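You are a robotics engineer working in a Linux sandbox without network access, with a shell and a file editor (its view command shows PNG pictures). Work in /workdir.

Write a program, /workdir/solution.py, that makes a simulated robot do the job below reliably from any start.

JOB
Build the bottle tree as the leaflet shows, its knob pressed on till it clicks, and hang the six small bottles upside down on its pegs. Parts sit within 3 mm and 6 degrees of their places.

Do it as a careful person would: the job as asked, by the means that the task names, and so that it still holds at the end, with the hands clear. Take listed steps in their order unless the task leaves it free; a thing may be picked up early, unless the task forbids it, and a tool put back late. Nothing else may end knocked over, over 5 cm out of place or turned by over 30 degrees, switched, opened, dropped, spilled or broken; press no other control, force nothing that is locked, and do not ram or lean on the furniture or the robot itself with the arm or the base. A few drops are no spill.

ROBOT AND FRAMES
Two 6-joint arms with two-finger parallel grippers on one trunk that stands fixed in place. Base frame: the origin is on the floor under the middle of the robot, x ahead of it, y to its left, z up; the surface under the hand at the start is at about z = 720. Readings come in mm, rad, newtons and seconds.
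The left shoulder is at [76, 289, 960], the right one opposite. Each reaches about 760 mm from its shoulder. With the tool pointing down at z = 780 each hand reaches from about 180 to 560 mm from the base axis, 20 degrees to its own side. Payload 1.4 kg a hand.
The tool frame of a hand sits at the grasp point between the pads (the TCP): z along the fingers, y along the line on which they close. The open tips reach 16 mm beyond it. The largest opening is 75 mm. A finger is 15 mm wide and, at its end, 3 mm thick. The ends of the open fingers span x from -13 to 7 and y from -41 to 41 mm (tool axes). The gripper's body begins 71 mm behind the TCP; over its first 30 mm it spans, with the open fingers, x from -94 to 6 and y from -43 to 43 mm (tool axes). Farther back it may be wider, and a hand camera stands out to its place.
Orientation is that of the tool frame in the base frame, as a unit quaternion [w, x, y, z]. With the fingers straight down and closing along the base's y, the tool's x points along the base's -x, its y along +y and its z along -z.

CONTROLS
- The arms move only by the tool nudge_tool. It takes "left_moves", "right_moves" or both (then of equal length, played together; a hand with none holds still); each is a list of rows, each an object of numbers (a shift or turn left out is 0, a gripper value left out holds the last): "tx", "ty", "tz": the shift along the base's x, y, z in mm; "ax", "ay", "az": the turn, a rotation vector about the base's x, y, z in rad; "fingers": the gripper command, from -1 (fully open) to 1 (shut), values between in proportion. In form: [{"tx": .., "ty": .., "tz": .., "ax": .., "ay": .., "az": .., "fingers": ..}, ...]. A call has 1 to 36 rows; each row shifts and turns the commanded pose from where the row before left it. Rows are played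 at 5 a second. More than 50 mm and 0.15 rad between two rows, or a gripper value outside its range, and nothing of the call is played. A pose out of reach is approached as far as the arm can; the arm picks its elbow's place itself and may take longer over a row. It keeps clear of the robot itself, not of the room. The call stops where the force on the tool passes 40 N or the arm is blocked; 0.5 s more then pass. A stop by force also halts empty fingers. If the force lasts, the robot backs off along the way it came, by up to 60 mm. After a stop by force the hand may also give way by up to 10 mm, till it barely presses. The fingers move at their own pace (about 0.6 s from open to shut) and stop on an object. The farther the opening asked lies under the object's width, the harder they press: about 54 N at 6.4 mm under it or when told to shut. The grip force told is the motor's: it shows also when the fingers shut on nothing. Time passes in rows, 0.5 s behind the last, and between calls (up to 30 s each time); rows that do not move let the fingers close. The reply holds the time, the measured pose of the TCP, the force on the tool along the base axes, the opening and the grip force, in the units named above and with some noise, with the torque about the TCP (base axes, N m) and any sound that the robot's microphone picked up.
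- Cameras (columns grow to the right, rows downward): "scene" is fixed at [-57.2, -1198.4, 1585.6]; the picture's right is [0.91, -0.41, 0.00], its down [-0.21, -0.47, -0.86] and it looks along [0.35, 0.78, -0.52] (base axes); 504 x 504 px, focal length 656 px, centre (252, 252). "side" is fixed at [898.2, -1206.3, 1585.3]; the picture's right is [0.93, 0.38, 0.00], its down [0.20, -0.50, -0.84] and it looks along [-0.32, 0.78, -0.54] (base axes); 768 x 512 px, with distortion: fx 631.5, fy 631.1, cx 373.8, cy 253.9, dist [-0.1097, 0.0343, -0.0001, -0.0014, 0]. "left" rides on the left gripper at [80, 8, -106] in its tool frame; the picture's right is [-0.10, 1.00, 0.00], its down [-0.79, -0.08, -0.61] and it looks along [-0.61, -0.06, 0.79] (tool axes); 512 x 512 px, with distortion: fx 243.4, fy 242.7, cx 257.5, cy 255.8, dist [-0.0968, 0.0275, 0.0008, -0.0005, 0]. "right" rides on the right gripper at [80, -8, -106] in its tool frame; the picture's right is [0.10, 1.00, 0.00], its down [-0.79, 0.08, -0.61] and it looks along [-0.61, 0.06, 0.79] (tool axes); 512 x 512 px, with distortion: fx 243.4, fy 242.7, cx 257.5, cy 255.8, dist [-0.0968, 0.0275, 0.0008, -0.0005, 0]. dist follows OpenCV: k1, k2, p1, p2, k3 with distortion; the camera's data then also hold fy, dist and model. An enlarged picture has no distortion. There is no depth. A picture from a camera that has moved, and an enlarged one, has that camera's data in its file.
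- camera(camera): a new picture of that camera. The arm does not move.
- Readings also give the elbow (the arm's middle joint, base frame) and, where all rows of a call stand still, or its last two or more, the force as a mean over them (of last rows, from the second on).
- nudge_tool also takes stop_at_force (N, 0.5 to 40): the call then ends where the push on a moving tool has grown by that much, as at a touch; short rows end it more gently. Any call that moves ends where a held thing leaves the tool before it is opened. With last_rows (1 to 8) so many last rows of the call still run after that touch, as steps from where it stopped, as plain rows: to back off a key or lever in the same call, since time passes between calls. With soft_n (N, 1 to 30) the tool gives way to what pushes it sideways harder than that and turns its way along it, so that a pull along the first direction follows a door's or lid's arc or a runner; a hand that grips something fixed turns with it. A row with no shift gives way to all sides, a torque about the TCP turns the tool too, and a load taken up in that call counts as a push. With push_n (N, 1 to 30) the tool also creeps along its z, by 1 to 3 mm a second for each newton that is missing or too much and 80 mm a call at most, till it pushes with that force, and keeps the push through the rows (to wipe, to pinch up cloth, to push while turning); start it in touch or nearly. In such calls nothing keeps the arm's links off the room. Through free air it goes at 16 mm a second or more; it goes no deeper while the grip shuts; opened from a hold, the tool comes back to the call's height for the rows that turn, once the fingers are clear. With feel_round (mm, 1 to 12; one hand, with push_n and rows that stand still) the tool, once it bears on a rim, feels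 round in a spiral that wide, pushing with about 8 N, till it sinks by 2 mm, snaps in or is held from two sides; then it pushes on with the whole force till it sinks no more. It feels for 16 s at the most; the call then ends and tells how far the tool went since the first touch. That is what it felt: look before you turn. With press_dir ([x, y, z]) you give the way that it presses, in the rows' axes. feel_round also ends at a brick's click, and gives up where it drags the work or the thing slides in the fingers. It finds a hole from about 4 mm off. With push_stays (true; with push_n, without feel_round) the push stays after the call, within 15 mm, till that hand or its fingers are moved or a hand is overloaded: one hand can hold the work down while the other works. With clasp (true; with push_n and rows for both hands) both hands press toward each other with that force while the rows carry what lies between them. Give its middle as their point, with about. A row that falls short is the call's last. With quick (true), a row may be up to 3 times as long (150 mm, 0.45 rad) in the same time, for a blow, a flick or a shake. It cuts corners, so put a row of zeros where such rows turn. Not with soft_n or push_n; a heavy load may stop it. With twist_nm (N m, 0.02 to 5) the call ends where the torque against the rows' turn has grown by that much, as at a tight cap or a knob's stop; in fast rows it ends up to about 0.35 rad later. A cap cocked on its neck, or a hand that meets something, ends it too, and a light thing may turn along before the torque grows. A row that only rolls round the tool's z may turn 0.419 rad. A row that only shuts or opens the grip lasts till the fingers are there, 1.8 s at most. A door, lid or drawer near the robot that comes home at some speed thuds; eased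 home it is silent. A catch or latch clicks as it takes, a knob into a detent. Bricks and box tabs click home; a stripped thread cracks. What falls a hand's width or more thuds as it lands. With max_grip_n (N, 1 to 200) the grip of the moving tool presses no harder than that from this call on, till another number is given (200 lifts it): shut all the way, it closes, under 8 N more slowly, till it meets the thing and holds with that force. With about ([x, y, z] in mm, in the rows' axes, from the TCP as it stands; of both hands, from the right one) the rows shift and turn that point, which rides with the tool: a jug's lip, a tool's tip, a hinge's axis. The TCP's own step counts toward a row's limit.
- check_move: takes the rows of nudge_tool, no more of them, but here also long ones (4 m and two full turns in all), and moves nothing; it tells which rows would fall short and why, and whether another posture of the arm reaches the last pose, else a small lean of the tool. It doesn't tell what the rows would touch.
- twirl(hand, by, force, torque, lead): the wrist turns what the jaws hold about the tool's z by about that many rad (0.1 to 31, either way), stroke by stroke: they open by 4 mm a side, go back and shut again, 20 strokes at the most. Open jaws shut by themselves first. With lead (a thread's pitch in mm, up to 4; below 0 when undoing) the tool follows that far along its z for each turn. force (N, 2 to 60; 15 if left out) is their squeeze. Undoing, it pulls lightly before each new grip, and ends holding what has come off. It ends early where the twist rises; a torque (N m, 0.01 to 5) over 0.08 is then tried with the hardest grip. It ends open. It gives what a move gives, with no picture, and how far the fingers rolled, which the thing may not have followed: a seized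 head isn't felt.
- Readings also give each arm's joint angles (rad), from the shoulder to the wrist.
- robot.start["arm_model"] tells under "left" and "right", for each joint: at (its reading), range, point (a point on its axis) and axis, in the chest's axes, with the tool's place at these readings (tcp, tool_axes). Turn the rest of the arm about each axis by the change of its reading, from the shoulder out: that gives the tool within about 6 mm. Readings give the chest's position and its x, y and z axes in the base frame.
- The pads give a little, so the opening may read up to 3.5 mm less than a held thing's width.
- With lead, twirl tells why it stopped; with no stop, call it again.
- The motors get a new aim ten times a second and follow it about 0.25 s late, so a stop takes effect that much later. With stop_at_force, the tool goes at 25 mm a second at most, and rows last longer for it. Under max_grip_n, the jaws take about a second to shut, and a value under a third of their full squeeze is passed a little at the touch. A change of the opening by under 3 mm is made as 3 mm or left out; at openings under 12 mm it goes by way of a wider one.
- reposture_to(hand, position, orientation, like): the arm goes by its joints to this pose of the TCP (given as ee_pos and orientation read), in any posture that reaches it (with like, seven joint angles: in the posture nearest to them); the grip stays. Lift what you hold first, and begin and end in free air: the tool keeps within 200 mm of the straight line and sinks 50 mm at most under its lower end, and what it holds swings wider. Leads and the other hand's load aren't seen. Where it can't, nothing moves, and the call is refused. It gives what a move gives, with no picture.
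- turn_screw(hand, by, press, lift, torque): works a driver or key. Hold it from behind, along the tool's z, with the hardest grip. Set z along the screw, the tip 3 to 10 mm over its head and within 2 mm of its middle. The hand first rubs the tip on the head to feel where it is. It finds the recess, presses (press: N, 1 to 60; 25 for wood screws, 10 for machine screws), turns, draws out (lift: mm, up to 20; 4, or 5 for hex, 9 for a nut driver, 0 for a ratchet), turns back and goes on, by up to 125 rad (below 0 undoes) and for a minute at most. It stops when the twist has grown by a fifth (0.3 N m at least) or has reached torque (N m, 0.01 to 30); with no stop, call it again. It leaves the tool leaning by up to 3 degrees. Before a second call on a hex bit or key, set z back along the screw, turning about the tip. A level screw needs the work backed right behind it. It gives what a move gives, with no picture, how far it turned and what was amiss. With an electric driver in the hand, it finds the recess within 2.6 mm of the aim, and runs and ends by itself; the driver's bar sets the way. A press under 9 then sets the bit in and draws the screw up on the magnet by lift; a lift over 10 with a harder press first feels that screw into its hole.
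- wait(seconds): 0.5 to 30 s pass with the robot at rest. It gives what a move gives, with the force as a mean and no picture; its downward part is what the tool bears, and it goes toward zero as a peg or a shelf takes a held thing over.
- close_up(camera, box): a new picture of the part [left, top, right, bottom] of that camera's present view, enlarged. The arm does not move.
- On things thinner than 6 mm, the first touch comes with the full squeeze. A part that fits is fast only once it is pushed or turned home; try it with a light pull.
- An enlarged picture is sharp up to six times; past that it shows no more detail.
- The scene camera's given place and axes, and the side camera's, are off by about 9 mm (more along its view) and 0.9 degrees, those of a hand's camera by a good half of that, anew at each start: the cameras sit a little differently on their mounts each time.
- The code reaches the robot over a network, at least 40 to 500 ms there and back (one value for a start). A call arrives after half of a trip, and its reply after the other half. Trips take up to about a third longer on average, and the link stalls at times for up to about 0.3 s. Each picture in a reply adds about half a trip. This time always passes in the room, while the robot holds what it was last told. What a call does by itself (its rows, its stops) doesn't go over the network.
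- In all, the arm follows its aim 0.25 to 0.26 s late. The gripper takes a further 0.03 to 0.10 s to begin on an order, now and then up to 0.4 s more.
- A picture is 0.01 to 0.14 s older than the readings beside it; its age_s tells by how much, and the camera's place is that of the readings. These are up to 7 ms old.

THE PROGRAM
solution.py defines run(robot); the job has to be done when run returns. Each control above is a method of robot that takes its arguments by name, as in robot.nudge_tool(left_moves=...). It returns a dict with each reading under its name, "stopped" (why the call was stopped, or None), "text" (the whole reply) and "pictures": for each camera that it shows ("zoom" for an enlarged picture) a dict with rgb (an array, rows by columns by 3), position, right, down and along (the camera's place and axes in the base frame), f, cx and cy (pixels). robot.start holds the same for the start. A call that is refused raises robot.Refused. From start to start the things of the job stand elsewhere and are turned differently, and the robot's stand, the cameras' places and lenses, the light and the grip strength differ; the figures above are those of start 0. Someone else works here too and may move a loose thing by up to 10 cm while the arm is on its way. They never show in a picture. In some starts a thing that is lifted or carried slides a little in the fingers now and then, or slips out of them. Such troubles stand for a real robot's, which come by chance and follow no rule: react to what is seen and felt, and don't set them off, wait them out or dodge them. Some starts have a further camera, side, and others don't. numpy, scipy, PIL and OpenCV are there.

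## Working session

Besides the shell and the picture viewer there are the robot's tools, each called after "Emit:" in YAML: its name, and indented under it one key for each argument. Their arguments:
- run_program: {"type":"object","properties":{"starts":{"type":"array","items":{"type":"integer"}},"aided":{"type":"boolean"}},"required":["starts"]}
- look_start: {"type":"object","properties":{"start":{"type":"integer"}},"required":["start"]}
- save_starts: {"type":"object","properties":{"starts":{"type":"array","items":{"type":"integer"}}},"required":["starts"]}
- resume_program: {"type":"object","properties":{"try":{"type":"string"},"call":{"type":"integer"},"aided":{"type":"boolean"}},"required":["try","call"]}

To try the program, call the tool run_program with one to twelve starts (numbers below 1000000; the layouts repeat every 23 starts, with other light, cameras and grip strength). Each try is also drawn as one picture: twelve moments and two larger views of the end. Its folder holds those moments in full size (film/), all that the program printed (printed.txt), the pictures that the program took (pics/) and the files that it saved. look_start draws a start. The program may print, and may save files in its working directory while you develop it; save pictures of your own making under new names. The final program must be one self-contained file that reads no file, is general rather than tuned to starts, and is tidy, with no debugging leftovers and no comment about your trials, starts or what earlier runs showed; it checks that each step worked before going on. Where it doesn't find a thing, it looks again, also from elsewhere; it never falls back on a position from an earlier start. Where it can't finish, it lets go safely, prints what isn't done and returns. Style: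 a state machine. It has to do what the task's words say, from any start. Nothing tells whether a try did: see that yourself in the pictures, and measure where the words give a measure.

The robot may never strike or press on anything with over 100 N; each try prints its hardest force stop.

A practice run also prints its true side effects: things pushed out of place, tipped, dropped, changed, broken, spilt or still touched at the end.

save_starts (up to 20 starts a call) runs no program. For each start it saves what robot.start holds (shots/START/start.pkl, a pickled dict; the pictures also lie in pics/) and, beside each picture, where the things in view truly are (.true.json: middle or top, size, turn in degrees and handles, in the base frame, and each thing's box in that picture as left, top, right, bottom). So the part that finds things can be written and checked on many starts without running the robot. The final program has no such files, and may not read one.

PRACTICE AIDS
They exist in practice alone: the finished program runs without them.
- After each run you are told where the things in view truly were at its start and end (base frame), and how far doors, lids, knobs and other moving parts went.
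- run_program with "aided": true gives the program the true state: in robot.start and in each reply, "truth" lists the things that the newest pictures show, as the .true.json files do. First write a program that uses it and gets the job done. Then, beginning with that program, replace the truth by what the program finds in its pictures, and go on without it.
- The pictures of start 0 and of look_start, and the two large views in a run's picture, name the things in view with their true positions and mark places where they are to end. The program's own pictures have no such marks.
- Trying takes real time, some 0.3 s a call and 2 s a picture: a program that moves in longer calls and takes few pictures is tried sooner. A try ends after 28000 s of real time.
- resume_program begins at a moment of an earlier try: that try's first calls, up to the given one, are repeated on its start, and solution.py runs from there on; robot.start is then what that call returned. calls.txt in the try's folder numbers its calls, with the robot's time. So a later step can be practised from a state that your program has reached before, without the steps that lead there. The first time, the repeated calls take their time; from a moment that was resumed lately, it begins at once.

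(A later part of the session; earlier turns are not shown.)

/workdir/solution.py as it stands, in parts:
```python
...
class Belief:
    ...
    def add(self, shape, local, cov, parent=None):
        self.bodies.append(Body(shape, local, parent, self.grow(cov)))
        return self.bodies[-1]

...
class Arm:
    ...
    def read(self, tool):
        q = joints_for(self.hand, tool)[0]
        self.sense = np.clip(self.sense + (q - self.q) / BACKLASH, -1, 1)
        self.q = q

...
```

Emit:
run_program:
  starts: [433,434,435,436,437,449,452,453]

```text
start 433: the program ran to its end; ended at 1014 s after 686 calls; force stops 0; side effects: none; picture: runs/040_start433/film.png
truly, at the start (base frame, mm): bottle tree foot middle [461.0, -38.0, 785.0], turned -91.0 degrees; upper tier middle [607.0, 209.0, 768.0], turned -52.0 degrees; draining peg middle [431.0, 317.0, 785.0], turned -118.0 degrees; small sauce bottle middle [456.0, -502.0, 800.0], turned 65.0 degrees; draining peg middle [475.0, 294.0, 785.0], turned -118.0 degrees; small sauce bottle middle [377.0, -395.0, 800.0], turned -85.0 degrees; draining peg middle [408.0, 273.0, 785.0], turned -118.0 degrees; small sauce bottle middle [378.0, -303.0, 800.0], turned 73.0 degrees; draining peg middle [452.0, 250.0, 785.0], turned -118.0 degrees; small sauce bottle middle [531.0, -297.0, 800.0], turned -91.0 degrees; draining peg middle [385.0, 228.0, 785.0], turned -118.0 degrees; small sauce bottle middle [457.0, -266.0, 800.0], turned -92.0 degrees; draining peg middle [429.0, 205.0, 785.0], turned -118.0 degrees; small sauce bottle middle [610.0, -376.0, 800.0], turned -154.0 degrees; top knob middle [540.0, 391.0, 738.0], turned 61.0 degrees; peg holder middle [430.0, 261.0, 740.0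], turned -118.0 degrees
truly, at the end (base frame, mm): bottle tree foot middle [466.0, -52.0, 785.0], turned 88.0 degrees; upper tier middle [454.0, -52.0, 878.0], turned 89.0 degrees; small sauce bottle middle [517.0, 36.0, 956.0], turned -169.0 degrees; small sauce bottle middle [515.0, -143.0, 956.0], turned 13.0 degrees; small sauce bottle middle [417.0, 40.0, 853.0], turned -94.0 degrees; small sauce bottle middle [569.0, -56.0, 853.0], turned 44.0 degrees; small sauce bottle middle [410.0, -139.0, 853.0], turned -78.0 degrees; small sauce bottle middle [362.0, -50.0, 955.0], turned -110.0 degrees; top knob middle [465.0, -52.0, 933.0], turned -179.0 degrees; peg holder middle [430.0, 261.0, 740.0], turned -118.0 degrees
The bottle tree is built and the six bottles hang on it.
calls 686 t 1013 cpu 128 {'survey': 1, 'turn': 3, 'fetch': 14, 'enter': 14, 'regrip': 0, 'put_down': 0, 'check': 14} []

start 434: the program ran to its end; ended at 1125 s after 701 calls; force stops 0; side effects: none; picture: runs/040_start434/film.png
truly, at the start (base frame, mm): bottle tree foot middle [539.0, -102.0, 785.0], turned -104.0 degrees; upper tier middle [540.0, 157.0, 768.0], turned -106.0 degrees; draining peg middle [381.0, 236.0, 785.0], turned -100.0 degrees; small sauce bottle middle [699.0, -384.0, 800.0], turned -9.0 degrees; draining peg middle [430.0, 227.0, 785.0], turned -100.0 degrees; small sauce bottle middle [446.0, -312.0, 800.0], turned -139.0 degrees; draining peg middle [372.0, 187.0, 785.0], turned -100.0 degrees; small sauce bottle middle [444.0, -420.0, 800.0], turned 150.0 degrees; draining peg middle [421.0, 178.0, 785.0], turned -100.0 degrees; small sauce bottle middle [559.0, -447.0, 800.0], turned -117.0 degrees; draining peg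 middle [363.0, 137.0, 785.0], turned -100.0 degrees; small sauce bottle middle [356.0, -356.0, 800.0], turned -22.0 degrees; draining peg middle [412.0, 129.0, 785.0], turned -100.0 degrees; small sauce bottle middle [521.0, -558.0, 800.0], turned 81.0 degrees; top knob middle [342.0, 28.0, 738.0], turned 4.0 degrees; peg holder middle [396.0, 182.0, 740.0], turned -100.0 degrees
truly, at the end (base frame, mm): bottle tree foot middle [513.0, -84.0, 785.0], turned -9.0 degrees; upper tier middle [515.0, -73.0, 878.0], turned -9.0 degrees; small sauce bottle middle [610.0, -48.0, 853.0], turned 129.0 degrees; small sauce bottle middle [496.0, -186.0, 853.0], turned -26.0 degrees; small sauce bottle middle [592.0, -150.0, 956.0], turned -124.0 degrees; small sauce bottle middle [416.0, -121.0, 956.0], turned 162.0 degrees; small sauce bottle middle [433.0, -19.0, 853.0], turned 92.0 degrees; small sauce bottle middle [529.0, 18.0, 956.0], turned -78.0 degrees; top knob middle [513.0, -84.0, 933.0], turned 69.0 degrees; peg holder middle [396.0, 182.0, 740.0], turned -100.0 degrees
The bottle tree is built and the six bottles hang on it.
calls 701 t 1123 cpu 111 {'survey': 1, 'turn': 5, 'fetch': 14, 'enter': 14, 'regrip': 0, 'put_down': 0, 'check': 14} []

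start 435: the program ran to its end; ended at 985 s after 650 calls; force stops 0; side effects: none; picture: runs/040_start435/film.png
truly, at the start (base frame, mm): bottle tree foot middle [523.0, -14.0, 785.0], turned -83.0 degrees; upper tier middle [579.0, 221.0, 768.0], turned -26.0 degrees; draining peg middle [359.0, 344.0, 785.0], turned -82.0 degrees; small sauce bottle middle [506.0, -365.0, 800.0], turned -82.0 degrees; draining peg middle [409.0, 351.0, 785.0], turned -82.0 degrees; small sauce bottle middle [739.0, -202.0, 800.0], turned 158.0 degrees; draining peg middle [366.0, 294.0, 785.0], turned -82.0 degrees; small sauce bottle middle [386.0, -404.0, 800.0], turned -37.0 degrees; draining peg middle [416.0, 301.0, 785.0], turned -82.0 degrees; small sauce bottle middle [645.0, -212.0, 800.0], turned -107.0 degrees; draining peg middle [373.0, 245.0, 785.0], turned -82.0 degrees; small sauce bottle middle [502.0, -229.0, 800.0], turned -27.0 degrees; draining peg middle [422.0, 252.0, 785.0], turned -82.0 degrees; small sauce bottle middle [401.0, -298.0, 800.0], turned 107.0 degrees; top knob middle [623.0, 348.0, 738.0], turned 10.0 degrees; peg holder middle [391.0, 298.0, 740.0], turned -82.0 degrees
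truly, at the end (base frame, mm): bottle tree foot middle [499.0, -17.0, 785.0], turned 105.0 degrees; upper tier middle [488.0, -19.0, 878.0], turned 104.0 degrees; small sauce bottle middle [571.0, -91.0, 956.0], turned 51.0 degrees; small sauce bottle middle [426.0, 57.0, 853.0], turned -37.0 degrees; small sauce bottle middle [527.0, 83.0, 956.0], turned 101.0 degrees; small sauce bottle middle [471.0, -117.0, 853.0], turned -35.0 degrees; small sauce bottle middle [599.0, 9.0, 853.0], turned 172.0 degrees; small sauce bottle middle [399.0, -43.0, 955.0], turned -29.0 degrees; top knob middle [499.0, -17.0, 933.0], turned 175.0 degrees; peg holder middle [394.0, 297.0, 740.0], turned -82.0 degrees
The bottle tree is built and the six bottles hang on it.
calls 650 t 984 cpu 114 {'survey': 1, 'turn': 4, 'fetch': 14, 'enter': 14, 'regrip': 0, 'put_down': 0, 'check': 14} []

start 436: the program ran to its end; ended at 1086 s after 742 calls; force stops 0; side effects: none; picture: runs/040_start436/film.png
truly, at the start (base frame, mm): bottle tree foot middle [468.0, 65.0, 785.0], turned 86.0 degrees; upper tier middle [455.0, 341.0, 768.0], turned -179.0 degrees; draining peg middle [288.0, 376.0, 785.0], turned -84.0 degrees; small sauce bottle middle [368.0, -373.0, 800.0], turned -49.0 degrees; draining peg middle [338.0, 381.0, 785.0], turned -84.0 degrees; small sauce bottle middle [589.0, -150.0, 800.0], turned 33.0 degrees; draining peg middle [293.0, 326.0, 785.0], turned -84.0 degrees; small sauce bottle middle [410.0, -279.0, 800.0], turned -16.0 degrees; draining peg middle [343.0, 331.0, 785.0], turned -84.0 degrees; small sauce bottle middle [272.0, 6.0, 800.0], turned -102.0 degrees; draining peg middle [298.0, 276.0, 785.0], turned -84.0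 degrees; small sauce bottle middle [597.0, -332.0, 800.0], turned -168.0 degrees; draining peg middle [348.0, 281.0, 785.0], turned -84.0 degrees; small sauce bottle middle [632.0, -441.0, 800.0], turned -133.0 degrees; top knob middle [640.0, 450.0, 738.0], turned 46.0 degrees; peg holder middle [318.0, 328.0, 740.0], turned -84.0 degrees
truly, at the end (base frame, mm): bottle tree foot middle [472.0, 50.0, 785.0], turned -132.0 degrees; upper tier middle [475.0, 61.0, 878.0], turned -12.0 degrees; small sauce bottle middle [549.0, -19.0, 955.0], turned 68.0 degrees; small sauce bottle middle [451.0, -51.0, 853.0], turned -13.0 degrees; small sauce bottle middle [571.0, 82.0, 853.0], turned 114.0 degrees; small sauce bottle middle [396.0, 120.0, 853.0], turned -161.0 degrees; small sauce bottle middle [374.0, 18.0, 955.0], turned -135.0 degrees; small sauce bottle middle [493.0, 150.0, 957.0], turned 60.0 degrees; top knob middle [473.0, 50.0, 933.0], turned 139.0 degrees; peg holder middle [321.0, 329.0, 740.0], turned -85.0 degrees
The bottle tree is built and the six bottles hang on it.
calls 742 t 1085 cpu 119 {'survey': 1, 'turn': 4, 'fetch': 14, 'enter': 14, 'regrip': 0, 'put_down': 0, 'check': 14} []

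start 437: the program ran to its end; ended at 1130 s after 732 calls; force stops 0; side effects: none; picture: runs/040_start437/film.png
truly, at the start (base frame, mm): bottle tree foot middle [429.0, -71.0, 785.0], turned -94.0 degrees; upper tier middle [678.0, 439.0, 768.0], turned 0.0 degrees; draining peg middle [327.0, 248.0, 785.0], turned -89.0 degrees; small sauce bottle middle [641.0, -126.0, 800.0], turned 43.0 degrees; draining peg middle [377.0, 249.0, 785.0], turned -89.0 degrees; small sauce bottle middle [473.0, -391.0, 800.0], turned 170.0 degrees; draining peg middle [328.0, 198.0, 785.0], turned -89.0 degrees; small sauce bottle middle [674.0, -347.0, 800.0], turned 139.0 degrees; draining peg middle [378.0, 199.0, 785.0], turned -89.0 degrees; small sauce bottle middle [395.0, -287.0, 800.0], turned 154.0 degrees; draining peg middle [329.0, 148.0, 785.0], turned -89.0 degrees; small sauce bottle middle [489.0, -278.0, 800.0], turned -141.0 degrees; draining peg middle [379.0, 149.0, 785.0], turned -89.0 degrees; small sauce bottle middle [618.0, -531.0, 800.0], turned 17.0 degrees; top knob middle [648.0, 152.0, 738.0], turned 50.0 degrees; peg holder middle [353.0, 199.0, 740.0], turned -89.0 degrees
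truly, at the end (base frame, mm): bottle tree foot middle [414.0, -72.0, 785.0], turned 87.0 degrees; upper tier middle [403.0, -71.0, 878.0], turned 88.0 degrees; small sauce bottle middle [518.0, -77.0, 853.0], turned 90.0 degrees; small sauce bottle middle [461.0, -163.0, 955.0], turned -176.0 degrees; small sauce bottle middle [311.0, -68.0, 956.0], turned -55.0 degrees; small sauce bottle middle [367.0, 21.0, 853.0], turned -154.0 degrees; small sauce bottle middle [358.0, -158.0, 853.0], turned -116.0 degrees; small sauce bottle middle [469.0, 16.0, 956.0], turned -111.0 degrees; top knob middle [414.0, -71.0, 933.0], turned -162.0 degrees; peg holder middle [353.0, 198.0, 740.0], turned -89.0 degrees
The bottle tree is built and the six bottles hang on it.
calls 732 t 1128 cpu 124 {'survey': 2, 'turn': 7, 'fetch': 15, 'enter': 14, 'regrip': 0, 'put_down': 0, 'check': 14} ['the upper tier is not where it was']

start 449: the program ran to its end; ended at 917 s after 643 calls; force stops 0; side effects: none; picture: runs/040_start449/film.png
truly, at the start (base frame, mm): bottle tree foot middle [500.0, -49.0, 785.0], turned -93.0 degrees; upper tier middle [572.0, 186.0, 768.0], turned 88.0 degrees; draining peg middle [414.0, 254.0, 785.0], turned -121.0 degrees; small sauce bottle middle [511.0, -277.0, 800.0], turned -23.0 degrees; draining peg middle [457.0, 228.0, 785.0], turned -121.0 degrees; small sauce bottle middle [383.0, -499.0, 800.0], turned 97.0 degrees; draining peg middle [388.0, 211.0, 785.0], turned -121.0 degrees; small sauce bottle middle [679.0, -374.0, 800.0], turned -34.0 degrees; draining peg middle [431.0, 185.0, 785.0], turned -121.0 degrees; small sauce bottle middle [707.0, -173.0, 800.0], turned -159.0 degrees; draining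 peg middle [363.0, 168.0, 785.0], turned -121.0 degrees; small sauce bottle middle [398.0, -269.0, 800.0], turned -149.0 degrees; draining peg middle [406.0, 142.0, 785.0], turned -121.0 degrees; small sauce bottle middle [437.0, -380.0, 800.0], turned -43.0 degrees; top knob middle [549.0, 448.0, 738.0], turned 165.0 degrees; peg holder middle [410.0, 198.0, 740.0], turned -121.0 degrees
truly, at the end (base frame, mm): bottle tree foot middle [491.0, -43.0, 785.0], turned 95.0 degrees; upper tier middle [496.0, -32.0, 878.0], turned -24.0 degrees; small sauce bottle middle [595.0, -33.0, 853.0], turned 65.0 degrees; small sauce bottle middle [534.0, 52.0, 956.0], turned -140.0 degrees; small sauce bottle middle [389.0, -55.0, 956.0], turned 83.0 degrees; small sauce bottle middle [448.0, -137.0, 853.0], turned -11.0 degrees; small sauce bottle middle [432.0, 42.0, 853.0], turned -124.0 degrees; small sauce bottle middle [553.0, -125.0, 955.0], turned -117.0 degrees; top knob middle [491.0, -42.0, 933.0], turned -53.0 degrees; peg holder middle [411.0, 196.0, 740.0], turned -121.0 degrees
The bottle tree is built and the six bottles hang on it.
calls 643 t 916 cpu 122 {'survey': 1, 'turn': 4, 'fetch': 14, 'enter': 14, 'regrip': 0, 'put_down': 0, 'check': 14} []

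start 452: the program ran to its end; ended at 1155 s after 669 calls; force stops 0; side effects: none; picture: runs/040_start452/film.png
truly, at the start (base frame, mm): bottle tree foot middle [519.0, 8.0, 785.0], turned -5.0 degrees; upper tier middle [384.0, 465.0, 768.0], turned -40.0 degrees; draining peg middle [534.0, 335.0, 785.0], turned -117.0 degrees; small sauce bottle middle [518.0, -241.0, 800.0], turned -156.0 degrees; draining peg middle [579.0, 312.0, 785.0], turned -117.0 degrees; small sauce bottle middle [419.0, -335.0, 800.0], turned -30.0 degrees; draining peg middle [511.0, 291.0, 785.0], turned -117.0 degrees; small sauce bottle middle [741.0, -261.0, 800.0], turned -142.0 degrees; draining peg middle [556.0, 268.0, 785.0], turned -117.0 degrees; small sauce bottle middle [438.0, -208.0, 800.0], turned -175.0 degrees; draining peg middle [489.0, 246.0, 785.0], turned -117.0 degrees; small sauce bottle middle [556.0, -356.0, 800.0], turned -158.0 degrees; draining peg middle [533.0, 223.0, 785.0], turned -117.0 degrees; small sauce bottle middle [780.0, -363.0, 800.0], turned -44.0 degrees; top knob middle [656.0, 339.0, 738.0], turned 25.0 degrees; peg holder middle [534.0, 279.0, 740.0], turned -117.0 degrees
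truly, at the end (base frame, mm): bottle tree foot middle [512.0, -9.0, 785.0], turned -128.0 degrees; upper tier middle [502.0, -13.0, 878.0], turned 112.0 degrees; small sauce bottle middle [609.0, 30.0, 853.0], turned -94.0 degrees; small sauce bottle middle [594.0, -73.0, 955.0], turned 64.0 degrees; small sauce bottle middle [431.0, 55.0, 853.0], turned -99.0 degrees; small sauce bottle middle [498.0, -112.0, 853.0], turned 16.0 degrees; small sauce bottle middle [528.0, 93.0, 956.0], turned -152.0 degrees; small sauce bottle middle [416.0, -48.0, 956.0], turned 147.0 degrees; top knob middle [512.0, -9.0, 933.0], turned -88.0 degrees; peg holder middle [534.0, 279.0, 740.0], turned -117.0 degrees
The bottle tree is built and the six bottles hang on it.
calls 669 t 1153 cpu 114 {'survey': 1, 'turn': 4, 'fetch': 14, 'enter': 14, 'regrip': 0, 'put_down': 0, 'check': 14} []

start 453: the program ran to its end; ended at 1016 s after 699 calls; force stops 0; side effects: none; picture: runs/040_start453/film.png
truly, at the start (base frame, mm): bottle tree foot middle [477.0, -14.0, 785.0], turned -93.0 degrees; upper tier middle [650.0, 220.0, 768.0], turned 37.0 degrees; draining peg middle [445.0, 296.0, 785.0], turned -74.0 degrees; small sauce bottle middle [445.0, -236.0, 800.0], turned -86.0 degrees; draining peg middle [493.0, 310.0, 785.0], turned -74.0 degrees; small sauce bottle middle [659.0, -174.0, 800.0], turned 79.0 degrees; draining peg middle [458.0, 248.0, 785.0], turned -74.0 degrees; small sauce bottle middle [592.0, -254.0, 800.0], turned 15.0 degrees; draining peg middle [507.0, 262.0, 785.0], turned -74.0 degrees; small sauce bottle middle [733.0, -288.0, 800.0], turned -48.0 degrees; draining peg middle [472.0, 200.0, 785.0], turned -74.0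 degrees; small sauce bottle middle [474.0, -338.0, 800.0], turned -147.0 degrees; draining peg middle [520.0, 214.0, 785.0], turned -74.0 degrees; small sauce bottle middle [654.0, -389.0, 800.0], turned -67.0 degrees; top knob middle [562.0, 414.0, 738.0], turned 178.0 degrees; peg holder middle [482.0, 255.0, 740.0], turned -74.0 degrees
truly, at the end (base frame, mm): bottle tree foot middle [473.0, -19.0, 785.0], turned 105.0 degrees; upper tier middle [480.0, -27.0, 878.0], turned -134.0 degrees; small sauce bottle middle [573.0, 8.0, 853.0], turned -149.0 degrees; small sauce bottle middle [445.0, -119.0, 853.0], turned 145.0 degrees; small sauce bottle middle [399.0, 54.0, 853.0], turned -12.0 degrees; small sauce bottle middle [373.0, -49.0, 956.0], turned 133.0 degrees; small sauce bottle middle [546.0, -93.0, 956.0], turned -139.0 degrees; small sauce bottle middle [496.0, 81.0, 956.0], turned 159.0 degrees; top knob middle [472.0, -20.0, 933.0], turned -33.0 degrees; peg holder middle [482.0, 255.0, 740.0], turned -74.0 degrees
The bottle tree is built and the six bottles hang on it.
calls 699 t 1015 cpu 123 {'survey': 1, 'turn': 4, 'fetch': 14, 'enter': 14, 'regrip': 0, 'put_down': 0, 'check': 14} []
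```

```bash
cd /workdir && export OMP_NUM_THREADS=1 OPENBLAS_NUM_THREADS=1 && python tools/build.py && python -m py_compile solution.py && grep -n -i -E "truth|debug|open\(|pickle|imwrite|start ?[0-9]|trial run|earlier run|TODO|sleep|\.wait" solution.py; awk 'length>120' solution.py | wc -l; python -m pyflakes solution.py 2>&1 | head; grep -n -B6 -A12 SETBACK runs/040_start437/log.txt | cut -c1-170; cat src/1_geometry.py
```

```text
2733 lines
2000:        def in_the_open(hand, tools):
2006:        given, giving = in_the_open(giver, held @ inverse(part.local))
2007:        taken, taking = in_the_open(taker, held @ wanted.grasp)
0
python3.13: No module named pyflakes
20-  #15 look scene f659 foot0:q0.92 hold0:q1.00 tier0:q0.96 bott0:q1.00 bott1:q1.00 bott2:q0.99 bott3:q0.96 bott4:q0.96 bott5:q0.85 knob0:q0.90 peg5:q1.00
21-== fetch @15 t14 cpu20 left tier0
22-  #16 t37 nudge r8 p[ 292.6 -329.2 1012.6] F[3.  0.1 2.8] w75.0 g0.0
23-  #17 t40 nudge l12 p[619.5 400.4 830.5] F[-8.  -0.1  1.3] w63.0 g0.1
24-  #18 look left f243 tier0:q0.19s12
25-  confirm tier0 False
26:  !! SETBACK the upper tier is not where it was
27-== recover @22 t40 cpu20 
28-== choose @22 t40 cpu20 
29-  #23 look scene f659 foot0:q0.93 hold0:q0.91 tier0:q0.03 bott0:q1.00 bott1:q0.97 bott2:q1.00 bott3:q0.94 bott4:q0.96 bott5:q0.87 knob0:q1.00 peg2:q0.94 peg3:q0.48 peg
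30-== survey @23 t40 cpu21 
31-  confirm tier0 False
32-  find tier0 True [641.  346.7 720. ] yaw 90 up 1.00
33-== choose @27 t40 cpu23 
34-  #28 look scene f659 foot0:q0.93 hold0:q0.94 bott0:q1.00 bott1:q0.96 bott2:q1.00 bott3:q0.96 bott4:q0.96 bott5:q0.86 knob0:q0.98 peg2:q0.96 peg3:q0.52 peg4:q0.99 peg5
35-== fetch @28 t40 cpu24 left tier0
36-  #29 t50 nudge l8 p[598.5 315.7 858.5] F[-9.6  0.7  0. ] w63.0 g0.0
37-  #30 look left f243 tier0:q0.88 knob0:q1.00
38-  #31 t54 nudge l13 p[632.3 338.5 800. ] F[-10.7   0.    1.3] w63.0 g0.0
"""Builds the bottle tree as its leaflet shows and hangs the six bottles on its pegs.

The arms and cameras are not where they are read to be, so one Kalman filter holds their errors
together with the poses of all things, and every picture is matched against models of the parts.
A state machine works through the leaflet on top of that. Lengths are in mm, angles in rad.
"""
from dataclasses import dataclass, replace
from functools import lru_cache

import cv2
import numpy as np
from scipy.linalg import block_diag
from scipy.sparse.csgraph import dijkstra
from scipy.spatial import ConvexHull
from scipy.spatial.transform import Rotation

# ------------------------------------------------------------------------------------- geometry

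TABLE = 720.0
UP, LEVEL = np.array([0.0, 0.0, 1.0]), np.array([1.0, 1.0, 0.0])
DEG = np.pi / 180


def norm(v):
    return np.linalg.norm(v, axis=-1)


def unit(v):
    v = np.asarray(v, float)
    return v / np.maximum(norm(v), 1e-12)[..., None]


def ramp(value, low, high):
    return np.clip((value - low) / (high - low), 0, 1)


def pose(axes=np.eye(3), place=(0, 0, 0)):
    """4 x 4 poses; like most of this section it takes whole arrays of them."""
    axes, place = np.asarray(axes, float), np.asarray(place, float)
    T = np.zeros(np.broadcast_shapes(axes.shape[:-2], place.shape[:-1]) + (4, 4))
    T[..., :3, :3], T[..., :3, 3], T[..., 3, 3] = axes, place, 1
    return T


def shift(x=0.0, y=0.0, z=0.0):
    return pose(place=np.stack(np.broadcast_arrays(x, y, z), -1))


def spin(axis, angle):
    """Turn about axis 0, 1 or 2."""
    angle = np.asarray(angle, float)
    T = np.zeros(angle.shape + (4, 4))
    i, j = (axis + 1) % 3, (axis + 2) % 3
    T[..., axis, axis] = T[..., 3, 3] = 1
    T[..., i, i] = T[..., j, j] = np.cos(angle)
    T[..., j, i], T[..., i, j] = np.sin(angle), -np.sin(angle)
    return T


def inverse(T):
    axes = np.swapaxes(T[..., :3, :3], -1, -2)
    return pose(axes, -(axes @ T[..., :3, 3:])[..., 0])


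def carry(T, points):
    """Points of the frame T, given in the frame around it."""
    place = T[..., None, :3, 3] if T.ndim > 2 else T[:3, 3]
    return np.asarray(points, float) @ np.swapaxes(T[..., :3, :3], -1, -2) + place


def pose_of_step(step):
    """A step is a shift and a rotation vector."""
    return pose(Rotation.from_rotvec(step[..., 3:]).as_matrix(), step[..., :3])


def step_of_pose(T):
    return np.concatenate([T[..., :3, 3], Rotation.from_matrix(T[..., :3, :3]).as_rotvec()], -1)


def adjoint(T):
    """Takes a small step in the frame T to the same motion in the frame around it."""
    axes = T[:3, :3]
    return np.block([[axes, np.cross(T[:3, 3], axes.T).T], [np.zeros((3, 3)), axes]])


def yaw_of(T):
    return np.arctan2(T[..., 1, 0], T[..., 0, 0])


def spread(*sigmas):
    """Covariance of independent errors."""
    return np.diag(np.square(np.hstack(sigmas).astype(float)))


HERE, FLIP = np.eye(4), spin(0, np.pi)


# ----------------------------------------------------------------------------------- kinematics

SIDE = {'left': 1.0, 'right': -1.0}
OTHER = {'left': 'right', 'right': 'left'}
SHOULDER = {hand: np.array([60.0, 300.0 * side, 960.0]) for hand, side in SIDE.items()}
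SHOULDER_LINK, UPPER_ARM, WRIST_LINK = 20.0, 264.0, 74.0
FOREARM = np.array([245.0, 0.0, 60.0])
WRIST_TO_TCP = np.array([44.0, 0.0, 166.3])
TOOL = spin(1, np.pi / 2) @ shift(*WRIST_TO_TCP)
JOINT_AXES = (2, 1, 1, 1, 2, 0)
JOINT_LOW = np.array([-2.58, -1.535, -1.2, -1.535, -1.535, -2.059])
JOINT_HIGH = np.array([2.58, 2.059, 1.483, 1.535, 1.535, 2.059])
LINK_MASSES = ((0.0, (0, 0, 0)), (1.2, (0, 0, 132)), (1.0, (130, 0, 55)), (0.45, (60, 0, 50)),
               (0.35, (20, 0, 0)), (0.75, (81, 0, -9)))


def link_frames(hand, q):
    """The frames behind each of the six joints."""
    q = np.asarray(q, float)
    places = (SHOULDER[hand], (SHOULDER_LINK, 0, 0), (0, 0, UPPER_ARM), FOREARM,
              (WRIST_LINK, 0, 0), (0, 0, 0))
    frames = [np.eye(4)]
    for joint, (axis, place) in enumerate(zip(JOINT_AXES, places)):
        link = spin(axis, q[..., joint])
        link[..., :3, 3] = place
        frames.append(frames[-1] @ link)
    return frames[1:]


def tool_pose(hand, q):
    return link_frames(hand, q)[-1] @ TOOL


def joints_for(hand, T, least_bend=0.0):
    """Joint angles for tool poses, and the room they leave (below zero: out of reach)."""
    wrist = T[..., :3, 3] - T[..., :3, :3] @ WRIST_TO_TCP - SHOULDER[hand]
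    base = np.arctan2(wrist[..., 1], wrist[..., 0])
    M = spin(2, -base)[..., :3, :3] @ T[..., :3, :3] @ TOOL[:3, :3].T
    pitch = np.arctan2(-M[..., 2, 0], M[..., 0, 0])
    out = norm(wrist[..., :2]) - SHOULDER_LINK - WRIST_LINK * np.cos(pitch)
    high = wrist[..., 2] + WRIST_LINK * np.sin(pitch)
    fore = norm(FOREARM)
    stretch = (out ** 2 + high ** 2 - UPPER_ARM ** 2 - fore ** 2) / (2 * UPPER_ARM * fore)
    bend = np.arccos(np.clip(stretch, -1, np.cos(least_bend)))
    lift = np.arctan2(out, high) - np.arctan2(fore * np.sin(bend), UPPER_ARM + fore * np.cos(bend))
    elbow = bend - np.arctan2(FOREARM[0], FOREARM[2])
    q = np.stack([base, lift, elbow, pitch - lift - elbow, np.arcsin(np.clip(M[..., 1, 0], -1, 1)),
                  np.arctan2(-M[..., 1, 2], M[..., 1, 1])], -1)
    return q, np.minimum(np.minimum(q - JOINT_LOW, JOINT_HIGH - q).min(-1), bend - 0.25)


def joint_steps(hand, q):
    """Columns: the motion that each joint gives the tool, as a small step in the base frame."""
    frames = link_frames(hand, q)
    axes = np.array([frame[:3, axis] for frame, axis in zip(frames, JOINT_AXES)])
    return np.vstack([np.cross([frame[:3, 3] for frame in frames], axes).T, axes.T])


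def gravity_torques(hand, q, load):
    """N m at the joints, with a load in kg between the fingers."""
    frames, steps = link_frames(hand, q), joint_steps(hand, q)
    weights = [(link, mass, carry(frames[link], middle))
               for link, (mass, middle) in enumerate(LINK_MASSES)]
    weights.append((5, load, (frames[5] @ TOOL)[:3, 3]))
    return sum(-0.00981 * mass * (np.r_[UP, np.cross(place, UP)] @ steps) * (np.arange(6) <= link)
               for link, mass, place in weights)


def read_pose(hand, reply):
    w, x, y, z = reply[hand + '_orientation']
    return pose(Rotation.from_quat([x, y, z, w]).as_matrix(), reply[hand + '_ee_pos'])
```

```bash
cd /workdir && python - <<'E'
import ast,re,collections
s=open('solution.py').read();t=ast.parse(s)
names=collections.Counter(re.findall(r'[A-Za-z_]\w*',s))
defs=set()
for n in ast.walk(t):
    if isinstance(n,(ast.FunctionDef,ast.ClassDef)): defs.add(n.name)
    if isinstance(n,ast.Name) and isinstance(n.ctx,ast.Store): defs.add(n.id)
    if isinstance(n,ast.Attribute) and isinstance(n.ctx,ast.Store): defs.add(n.attr)
    if isinstance(n,ast.alias): defs.add(n.asname or n.name)
    if isinstance(n,ast.arg): defs.add(n.arg)
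print('used once:',[d for d in defs if names[d]<2])
print([l for l in s.split('\n') if '#' in l])
E
grep -n "print(" solution.py
```

```text
used once: []
['# ------------------------------------------------------------------------------------- geometry', '# ----------------------------------------------------------------------------------- kinematics', '# --------------------------------------------------------------------------------------- shapes', '# The parts, each in its own frame with z up along its axis.', '# The hand in its tool frame, and the links in theirs. A ball is a row of centre and radius.', '# --------------------------------------------------------------------------------------- belief', '# --------------------------------------------------------------------------------------- vision', '# ----------------------------------------------------------------------------------------- arms', '# -------------------------------------------------------------------------------------- planning', '# ------------------------------------------------------------------------------------------ job', 'TROUBLES = (Setback, ValueError, IndexError)  # The last two come from a fit or plan that has nothing to work on.', '    # What the states share.', '    # The states that find things.', '    # The states that do the work.', '    # The states that end a setback, or the job.']
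2714:        print('The bottle tree is built and the six bottles hang on it.')
2718:        print(f'Not done: {", ".join(self.undone()) or "the last check"}; {self.setbacks[-1]}.')
2729:                print(f'While letting go: {trouble}.')
```

```bash
cd /workdir && cp solution.py tmp/solution_041.py && md5sum solution.py; ls runs | grep -E "start5[0-9][0-9]"
```

```text
b270eb269053c7034e032449038b61f6  solution.py
```

Emit:
run_program:
  starts: [500,501,502,503,504,505,506,507]

```text
start 500: the program ran to its end; ended at 931 s after 652 calls; force stops 0; side effects: none; picture: runs/041_start500/film.png
truly, at the start (base frame, mm): bottle tree foot middle [388.0, -39.0, 785.0], turned -179.0 degrees; upper tier middle [592.0, 178.0, 768.0], turned 88.0 degrees; draining peg middle [314.0, 254.0, 785.0], turned -92.0 degrees; small sauce bottle middle [351.0, -335.0, 800.0], turned 74.0 degrees; draining peg middle [364.0, 252.0, 785.0], turned -92.0 degrees; small sauce bottle middle [435.0, -409.0, 800.0], turned -29.0 degrees; draining peg middle [312.0, 204.0, 785.0], turned -92.0 degrees; small sauce bottle middle [653.0, -464.0, 800.0], turned -58.0 degrees; draining peg middle [362.0, 202.0, 785.0], turned -92.0 degrees; small sauce bottle middle [463.0, -312.0, 800.0], turned 178.0 degrees; draining peg middle [311.0, 154.0, 785.0], turned -92.0 degrees; small sauce bottle middle [330.0, -463.0, 800.0], turned -54.0 degrees; draining peg middle [361.0, 152.0, 785.0], turned -92.0 degrees; small sauce bottle middle [682.0, -163.0, 800.0], turned -158.0 degrees; top knob middle [452.0, 376.0, 738.0], turned -155.0 degrees; peg holder middle [337.0, 203.0, 740.0], turned -92.0 degrees
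truly, at the end (base frame, mm): bottle tree foot middle [394.0, -43.0, 785.0], turned -150.0 degrees; upper tier middle [383.0, -42.0, 878.0], turned 90.0 degrees; small sauce bottle middle [343.0, -133.0, 853.0], turned 147.0 degrees; small sauce bottle middle [446.0, -132.0, 956.0], turned -95.0 degrees; small sauce bottle middle [290.0, -44.0, 956.0], turned -169.0 degrees; small sauce bottle middle [497.0, -42.0, 853.0], turned -102.0 degrees; small sauce bottle middle [446.0, 46.0, 956.0], turned -38.0 degrees; small sauce bottle middle [341.0, 46.0, 853.0], turned -80.0 degrees; top knob middle [394.0, -42.0, 933.0], turned 176.0 degrees; peg holder middle [338.0, 203.0, 740.0], turned -93.0 degrees
The bottle tree is built and the six bottles hang on it.

start 501: the program ran to its end; ended at 1185 s after 700 calls; force stops 0; side effects: none; picture: runs/041_start501/film.png
truly, at the start (base frame, mm): bottle tree foot middle [564.0, -50.0, 785.0], turned -3.0 degrees; upper tier middle [597.0, 182.0, 768.0], turned 172.0 degrees; draining peg middle [433.0, 251.0, 785.0], turned -83.0 degrees; small sauce bottle middle [439.0, -232.0, 800.0], turned -125.0 degrees; draining peg middle [483.0, 257.0, 785.0], turned -83.0 degrees; small sauce bottle middle [759.0, -233.0, 800.0], turned 55.0 degrees; draining peg middle [439.0, 201.0, 785.0], turned -83.0 degrees; small sauce bottle middle [484.0, -467.0, 800.0], turned -77.0 degrees; draining peg middle [489.0, 207.0, 785.0], turned -83.0 degrees; small sauce bottle middle [553.0, -326.0, 800.0], turned -30.0 degrees; draining peg middle [445.0, 151.0, 785.0], turned -83.0 degrees; small sauce bottle middle [708.0, -420.0, 800.0], turned 175.0 degrees; draining peg middle [495.0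, 157.0, 785.0], turned -83.0 degrees; small sauce bottle middle [391.0, -432.0, 800.0], turned 82.0 degrees; top knob middle [608.0, 446.0, 738.0], turned -33.0 degrees; peg holder middle [464.0, 204.0, 740.0], turned -83.0 degrees
truly, at the end (base frame, mm): bottle tree foot middle [510.0, -41.0, 785.0], turned -136.0 degrees; upper tier middle [513.0, -31.0, 878.0], turned -15.0 degrees; small sauce bottle middle [482.0, -141.0, 853.0], turned -39.0 degrees; small sauce bottle middle [611.0, -16.0, 853.0], turned 99.0 degrees; small sauce bottle middle [584.0, -114.0, 956.0], turned -173.0 degrees; small sauce bottle middle [439.0, 34.0, 853.0], turned -48.0 degrees; small sauce bottle middle [410.0, -68.0, 956.0], turned -95.0 degrees; small sauce bottle middle [536.0, 59.0, 955.0], turned -176.0 degrees; top knob middle [510.0, -41.0, 933.0], turned 148.0 degrees; peg holder middle [464.0, 203.0, 740.0], turned -83.0 degrees
The bottle tree is built and the six bottles hang on it.

start 502: the program ran to its end; ended at 1093 s after 722 calls; force stops 0; side effects: none; picture: runs/041_start502/film.png
truly, at the start (base frame, mm): bottle tree foot middle [461.0, -38.0, 785.0], turned -91.0 degrees; upper tier middle [607.0, 209.0, 768.0], turned -52.0 degrees; draining peg middle [431.0, 317.0, 785.0], turned -118.0 degrees; small sauce bottle middle [456.0, -502.0, 800.0], turned 65.0 degrees; draining peg middle [475.0, 294.0, 785.0], turned -118.0 degrees; small sauce bottle middle [377.0, -395.0, 800.0], turned -85.0 degrees; draining peg middle [408.0, 273.0, 785.0], turned -118.0 degrees; small sauce bottle middle [378.0, -303.0, 800.0], turned 73.0 degrees; draining peg middle [452.0, 250.0, 785.0], turned -118.0 degrees;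 small sauce bottle middle [531.0, -297.0, 800.0], turned -91.0 degrees; draining peg middle [385.0, 228.0, 785.0], turned -118.0 degrees; small sauce bottle middle [457.0, -266.0, 800.0], turned -92.0 degrees; draining peg middle [429.0, 205.0, 785.0], turned -118.0 degrees; small sauce bottle middle [610.0, -376.0, 800.0], turned -154.0 degrees; top knob middle [540.0, 391.0, 738.0], turned 61.0 degrees; peg holder middle [430.0, 261.0, 740.0], turned -118.0 degrees
truly, at the end (base frame, mm): bottle tree foot middle [465.0, -38.0, 785.0], turned 94.0 degrees; upper tier middle [454.0, -39.0, 878.0], turned 95.0 degrees; small sauce bottle middle [508.0, 56.0, 956.0], turned -170.0 degrees; small sauce bottle middle [525.0, -122.0, 956.0], turned 20.0 degrees; small sauce bottle middle [407.0, 48.0, 853.0], turned -68.0 degrees; small sauce bottle middle [568.0, -30.0, 853.0], turned 52.0 degrees; small sauce bottle middle [420.0, -131.0, 853.0], turned -84.0 degrees; small sauce bottle middle [362.0, -46.0, 955.0], turned -105.0 degrees; top knob middle [465.0, -38.0, 933.0], turned -173.0 degrees; peg holder middle [429.0, 261.0, 740.0], turned -118.0 degrees
The bottle tree is built and the six bottles hang on it.

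start 503: the program ran to its end; ended at 1139 s after 741 calls; force stops 0; side effects: none; picture: runs/041_start503/film.png
truly, at the start (base frame, mm): bottle tree foot middle [539.0, -102.0, 785.0], turned -104.0 degrees; upper tier middle [540.0, 157.0, 768.0], turned -106.0 degrees; draining peg middle [381.0, 236.0, 785.0], turned -100.0 degrees; small sauce bottle middle [699.0, -384.0, 800.0], turned -9.0 degrees; draining peg middle [430.0, 227.0, 785.0], turned -100.0 degrees; small sauce bottle middle [446.0, -312.0, 800.0], turned -139.0 degrees; draining peg middle [372.0, 187.0, 785.0], turned -100.0 degrees; small sauce bottle middle [444.0, -420.0, 800.0], turned 150.0 degrees; draining peg middle [421.0, 178.0, 785.0], turned -100.0 degrees; small sauce bottle middle [559.0, -447.0, 800.0], turned -117.0 degrees; draining peg middle [363.0, 137.0, 785.0], turned -100.0 degrees; small sauce bottle middle [356.0, -356.0, 800.0], turned -22.0 degrees; draining peg middle [412.0, 129.0, 785.0], turned -100.0 degrees; small sauce bottle middle [521.0, -558.0, 800.0], turned 81.0 degrees; top knob middle [342.0, 28.0, 738.0], turned 4.0 degrees; peg holder middle [396.0, 182.0, 740.0], turned -100.0 degrees
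truly, at the end (base frame, mm): bottle tree foot middle [516.0, -51.0, 785.0], turned 111.0 degrees; upper tier middle [505.0, -56.0, 878.0], turned 112.0 degrees; small sauce bottle middle [612.0, -13.0, 853.0], turned 131.0 degrees; small sauce bottle middle [500.0, -154.0, 853.0], turned -75.0 degrees; small sauce bottle middle [597.0, -116.0, 955.0], turned -133.0 degrees; small sauce bottle middle [420.0, -90.0, 955.0], turned -172.0 degrees; small sauce bottle middle [435.0, 13.0, 853.0], turned -24.0 degrees; small sauce bottle middle [532.0, 50.0, 956.0], turned -62.0 degrees; top knob middle [516.0, -52.0, 933.0], turned 175.0 degrees; peg holder middle [396.0, 182.0, 740.0], turned -100.0 degrees
The bottle tree is built and the six bottles hang on it.

start 504: the program ran to its end; ended at 1210 s after 697 calls; force stops 0; side effects: none; picture: runs/041_start504/film.png
truly, at the start (base frame, mm): bottle tree foot middle [523.0, -14.0, 785.0], turned -83.0 degrees; upper tier middle [579.0, 221.0, 768.0], turned -26.0 degrees; draining peg middle [359.0, 344.0, 785.0], turned -82.0 degrees; small sauce bottle middle [506.0, -365.0, 800.0], turned -82.0 degrees; draining peg middle [409.0, 351.0, 785.0], turned -82.0 degrees; small sauce bottle middle [739.0, -202.0, 800.0], turned 158.0 degrees; draining peg middle [366.0, 294.0, 785.0], turned -82.0 degrees; small sauce bottle middle [386.0, -404.0, 800.0], turned -37.0 degrees; draining peg middle [416.0, 301.0, 785.0], turned -82.0 degrees; small sauce bottle middle [645.0, -212.0, 800.0], turned -107.0 degrees; draining peg middle [373.0, 245.0, 785.0], turned -82.0 degrees; small sauce bottle middle [502.0, -229.0, 800.0], turned -27.0 degrees; draining peg middle [422.0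, 252.0, 785.0], turned -82.0 degrees; small sauce bottle middle [401.0, -298.0, 800.0], turned 107.0 degrees; top knob middle [623.0, 348.0, 738.0], turned 10.0 degrees; peg holder middle [391.0, 298.0, 740.0], turned -82.0 degrees
truly, at the end (base frame, mm): bottle tree foot middle [500.0, -17.0, 785.0], turned 101.0 degrees; upper tier middle [489.0, -19.0, 878.0], turned 102.0 degrees; small sauce bottle middle [568.0, -94.0, 956.0], turned -4.0 degrees; small sauce bottle middle [432.0, 61.0, 853.0], turned -38.0 degrees; small sauce bottle middle [529.0, 82.0, 956.0], turned 42.0 degrees; small sauce bottle middle [466.0, -115.0, 853.0], turned -48.0 degrees; small sauce bottle middle [602.0, 2.0, 853.0], turned -163.0 degrees; small sauce bottle middle [398.0, -39.0, 955.0], turned 3.0 degrees; top knob middle [500.0, -17.0, 933.0], turned 173.0 degrees; peg holder middle [393.0, 297.0, 740.0], turned -82.0 degrees
The bottle tree is built and the six bottles hang on it.

start 505: the program ran to its end; ended at 916 s after 647 calls; force stops 0; side effects: none; picture: runs/041_start505/film.png
truly, at the start (base frame, mm): bottle tree foot middle [468.0, 65.0, 785.0], turned 86.0 degrees; upper tier middle [455.0, 341.0, 768.0], turned -179.0 degrees; draining peg middle [288.0, 376.0, 785.0], turned -84.0 degrees; small sauce bottle middle [368.0, -373.0, 800.0], turned -49.0 degrees; draining peg middle [338.0, 381.0, 785.0], turned -84.0 degrees; small sauce bottle middle [589.0, -150.0, 800.0], turned 33.0 degrees; draining peg middle [293.0, 326.0, 785.0], turned -84.0 degrees; small sauce bottle middle [410.0, -279.0, 800.0], turned -16.0 degrees; draining peg middle [343.0, 331.0, 785.0], turned -84.0 degrees; small sauce bottle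 middle [272.0, 6.0, 800.0], turned -102.0 degrees; draining peg middle [298.0, 276.0, 785.0], turned -84.0 degrees; small sauce bottle middle [597.0, -332.0, 800.0], turned -168.0 degrees; draining peg middle [348.0, 281.0, 785.0], turned -84.0 degrees; small sauce bottle middle [632.0, -441.0, 800.0], turned -133.0 degrees; top knob middle [640.0, 450.0, 738.0], turned 46.0 degrees; peg holder middle [318.0, 328.0, 740.0], turned -84.0 degrees
truly, at the end (base frame, mm): bottle tree foot middle [464.0, 47.0, 785.0], turned -26.0 degrees; upper tier middle [453.0, 46.0, 878.0], turned 93.0 degrees; small sauce bottle middle [521.0, -39.0, 955.0], turned -19.0 degrees; small sauce bottle middle [418.0, -46.0, 853.0], turned 172.0 degrees; small sauce bottle middle [406.0, 133.0, 853.0], turned 31.0 degrees; small sauce bottle middle [567.0, 54.0, 853.0], turned -151.0 degrees; small sauce bottle middle [361.0, 41.0, 955.0], turned -46.0 degrees; small sauce bottle middle [510.0, 139.0, 956.0], turned 70.0 degrees; top knob middle [464.0, 47.0, 933.0], turned -116.0 degrees; peg holder middle [321.0, 329.0, 740.0], turned -85.0 degrees
The bottle tree is built and the six bottles hang on it.

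start 506: the program ran to its end; ended at 1025 s after 675 calls; force stops 0; side effects: none; picture: runs/041_start506/film.png
truly, at the start (base frame, mm): bottle tree foot middle [429.0, -71.0, 785.0], turned -94.0 degrees; upper tier middle [678.0, 439.0, 768.0], turned 0.0 degrees; draining peg middle [327.0, 248.0, 785.0], turned -89.0 degrees; small sauce bottle middle [641.0, -126.0, 800.0], turned 43.0 degrees; draining peg middle [377.0, 249.0, 785.0], turned -89.0 degrees; small sauce bottle middle [473.0, -391.0, 800.0], turned 170.0 degrees; draining peg middle [328.0, 198.0, 785.0], turned -89.0 degrees; small sauce bottle middle [674.0, -347.0, 800.0], turned 139.0 degrees; draining peg middle [378.0, 199.0, 785.0], turned -89.0 degrees; small sauce bottle middle [395.0, -287.0, 800.0], turned 154.0 degrees; draining peg middle [329.0, 148.0, 785.0], turned -89.0 degrees; small sauce bottle middle [489.0, -278.0, 800.0], turned -141.0 degrees; draining peg middle [379.0, 149.0, 785.0], turned -89.0 degrees; small sauce bottle middle [618.0, -531.0, 800.0], turned 17.0 degrees; top knob middle [648.0, 152.0, 738.0], turned 50.0 degrees; peg holder middle [353.0, 199.0, 740.0], turned -89.0 degrees
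truly, at the end (base frame, mm): bottle tree foot middle [434.0, -50.0, 785.0], turned 108.0 degrees; upper tier middle [423.0, -53.0, 878.0], turned 108.0 degrees; small sauce bottle middle [533.0, -19.0, 853.0], turned -155.0 degrees; small sauce bottle middle [455.0, 51.0, 956.0], turned 12.0 degrees; small sauce bottle middle [510.0, -119.0, 956.0], turned 48.0 degrees; small sauce bottle middle [358.0, 20.0, 853.0], turned 62.0 degrees; small sauce bottle middle [412.0, -151.0, 853.0], turned -139.0 degrees; small sauce bottle middle [336.0, -83.0, 956.0], turned -148.0 degrees; top knob middle [434.0, -50.0, 933.0], turned -142.0 degrees; peg holder middle [354.0, 198.0, 740.0], turned -88.0 degrees
The bottle tree is built and the six bottles hang on it.

start 507: the program ran to its end; ended at 1162 s after 754 calls; force stops 0; side effects: none; picture: runs/041_start507/film.png
truly, at the start (base frame, mm): bottle tree foot middle [547.0, -56.0, 785.0], turned 90.0 degrees; upper tier middle [639.0, 174.0, 768.0], turned 109.0 degrees; draining peg middle [465.0, 271.0, 785.0], turned -102.0 degrees; small sauce bottle middle [345.0, -59.0, 800.0], turned -162.0 degrees; draining peg middle [514.0, 261.0, 785.0], turned -102.0 degrees; small sauce bottle middle [399.0, -533.0, 800.0], turned 71.0 degrees; draining peg middle [455.0, 222.0, 785.0], turned -102.0 degrees; small sauce bottle middle [452.0, -385.0, 800.0], turned 167.0 degrees; draining peg middle [504.0, 212.0, 785.0], turned -102.0 degrees; small sauce bottle middle [430.0, -262.0, 800.0], turned 73.0 degrees; draining peg middle [445.0, 173.0, 785.0], turned -102.0 degrees; small sauce bottle middle [542.0, -286.0, 800.0], turned 50.0 degrees; draining peg middle [494.0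, 163.0, 785.0], turned -102.0 degrees; small sauce bottle middle [599.0, -397.0, 800.0], turned 123.0 degrees; top knob middle [674.0, 311.0, 738.0], turned 89.0 degrees; peg holder middle [480.0, 217.0, 740.0], turned -102.0 degrees
truly, at the end (base frame, mm): bottle tree foot middle [518.0, -54.0, 785.0], turned -21.0 degrees; upper tier middle [522.0, -44.0, 878.0], turned -21.0 degrees; small sauce bottle middle [621.0, -37.0, 853.0], turned -109.0 degrees; small sauce bottle middle [553.0, 39.0, 957.0], turned -173.0 degrees; small sauce bottle middle [584.0, -134.0, 955.0], turned -122.0 degrees; small sauce bottle middle [452.0, 26.0, 853.0], turned 9.0 degrees; small sauce bottle middle [481.0, -151.0, 853.0], turned 109.0 degrees; small sauce bottle middle [416.0, -71.0, 955.0], turned -77.0 degrees; top knob middle [518.0, -54.0, 933.0], turned -37.0 degrees; peg holder middle [481.0, 217.0, 740.0], turned -102.0 degrees
The bottle tree is built and the six bottles hang on it.
```

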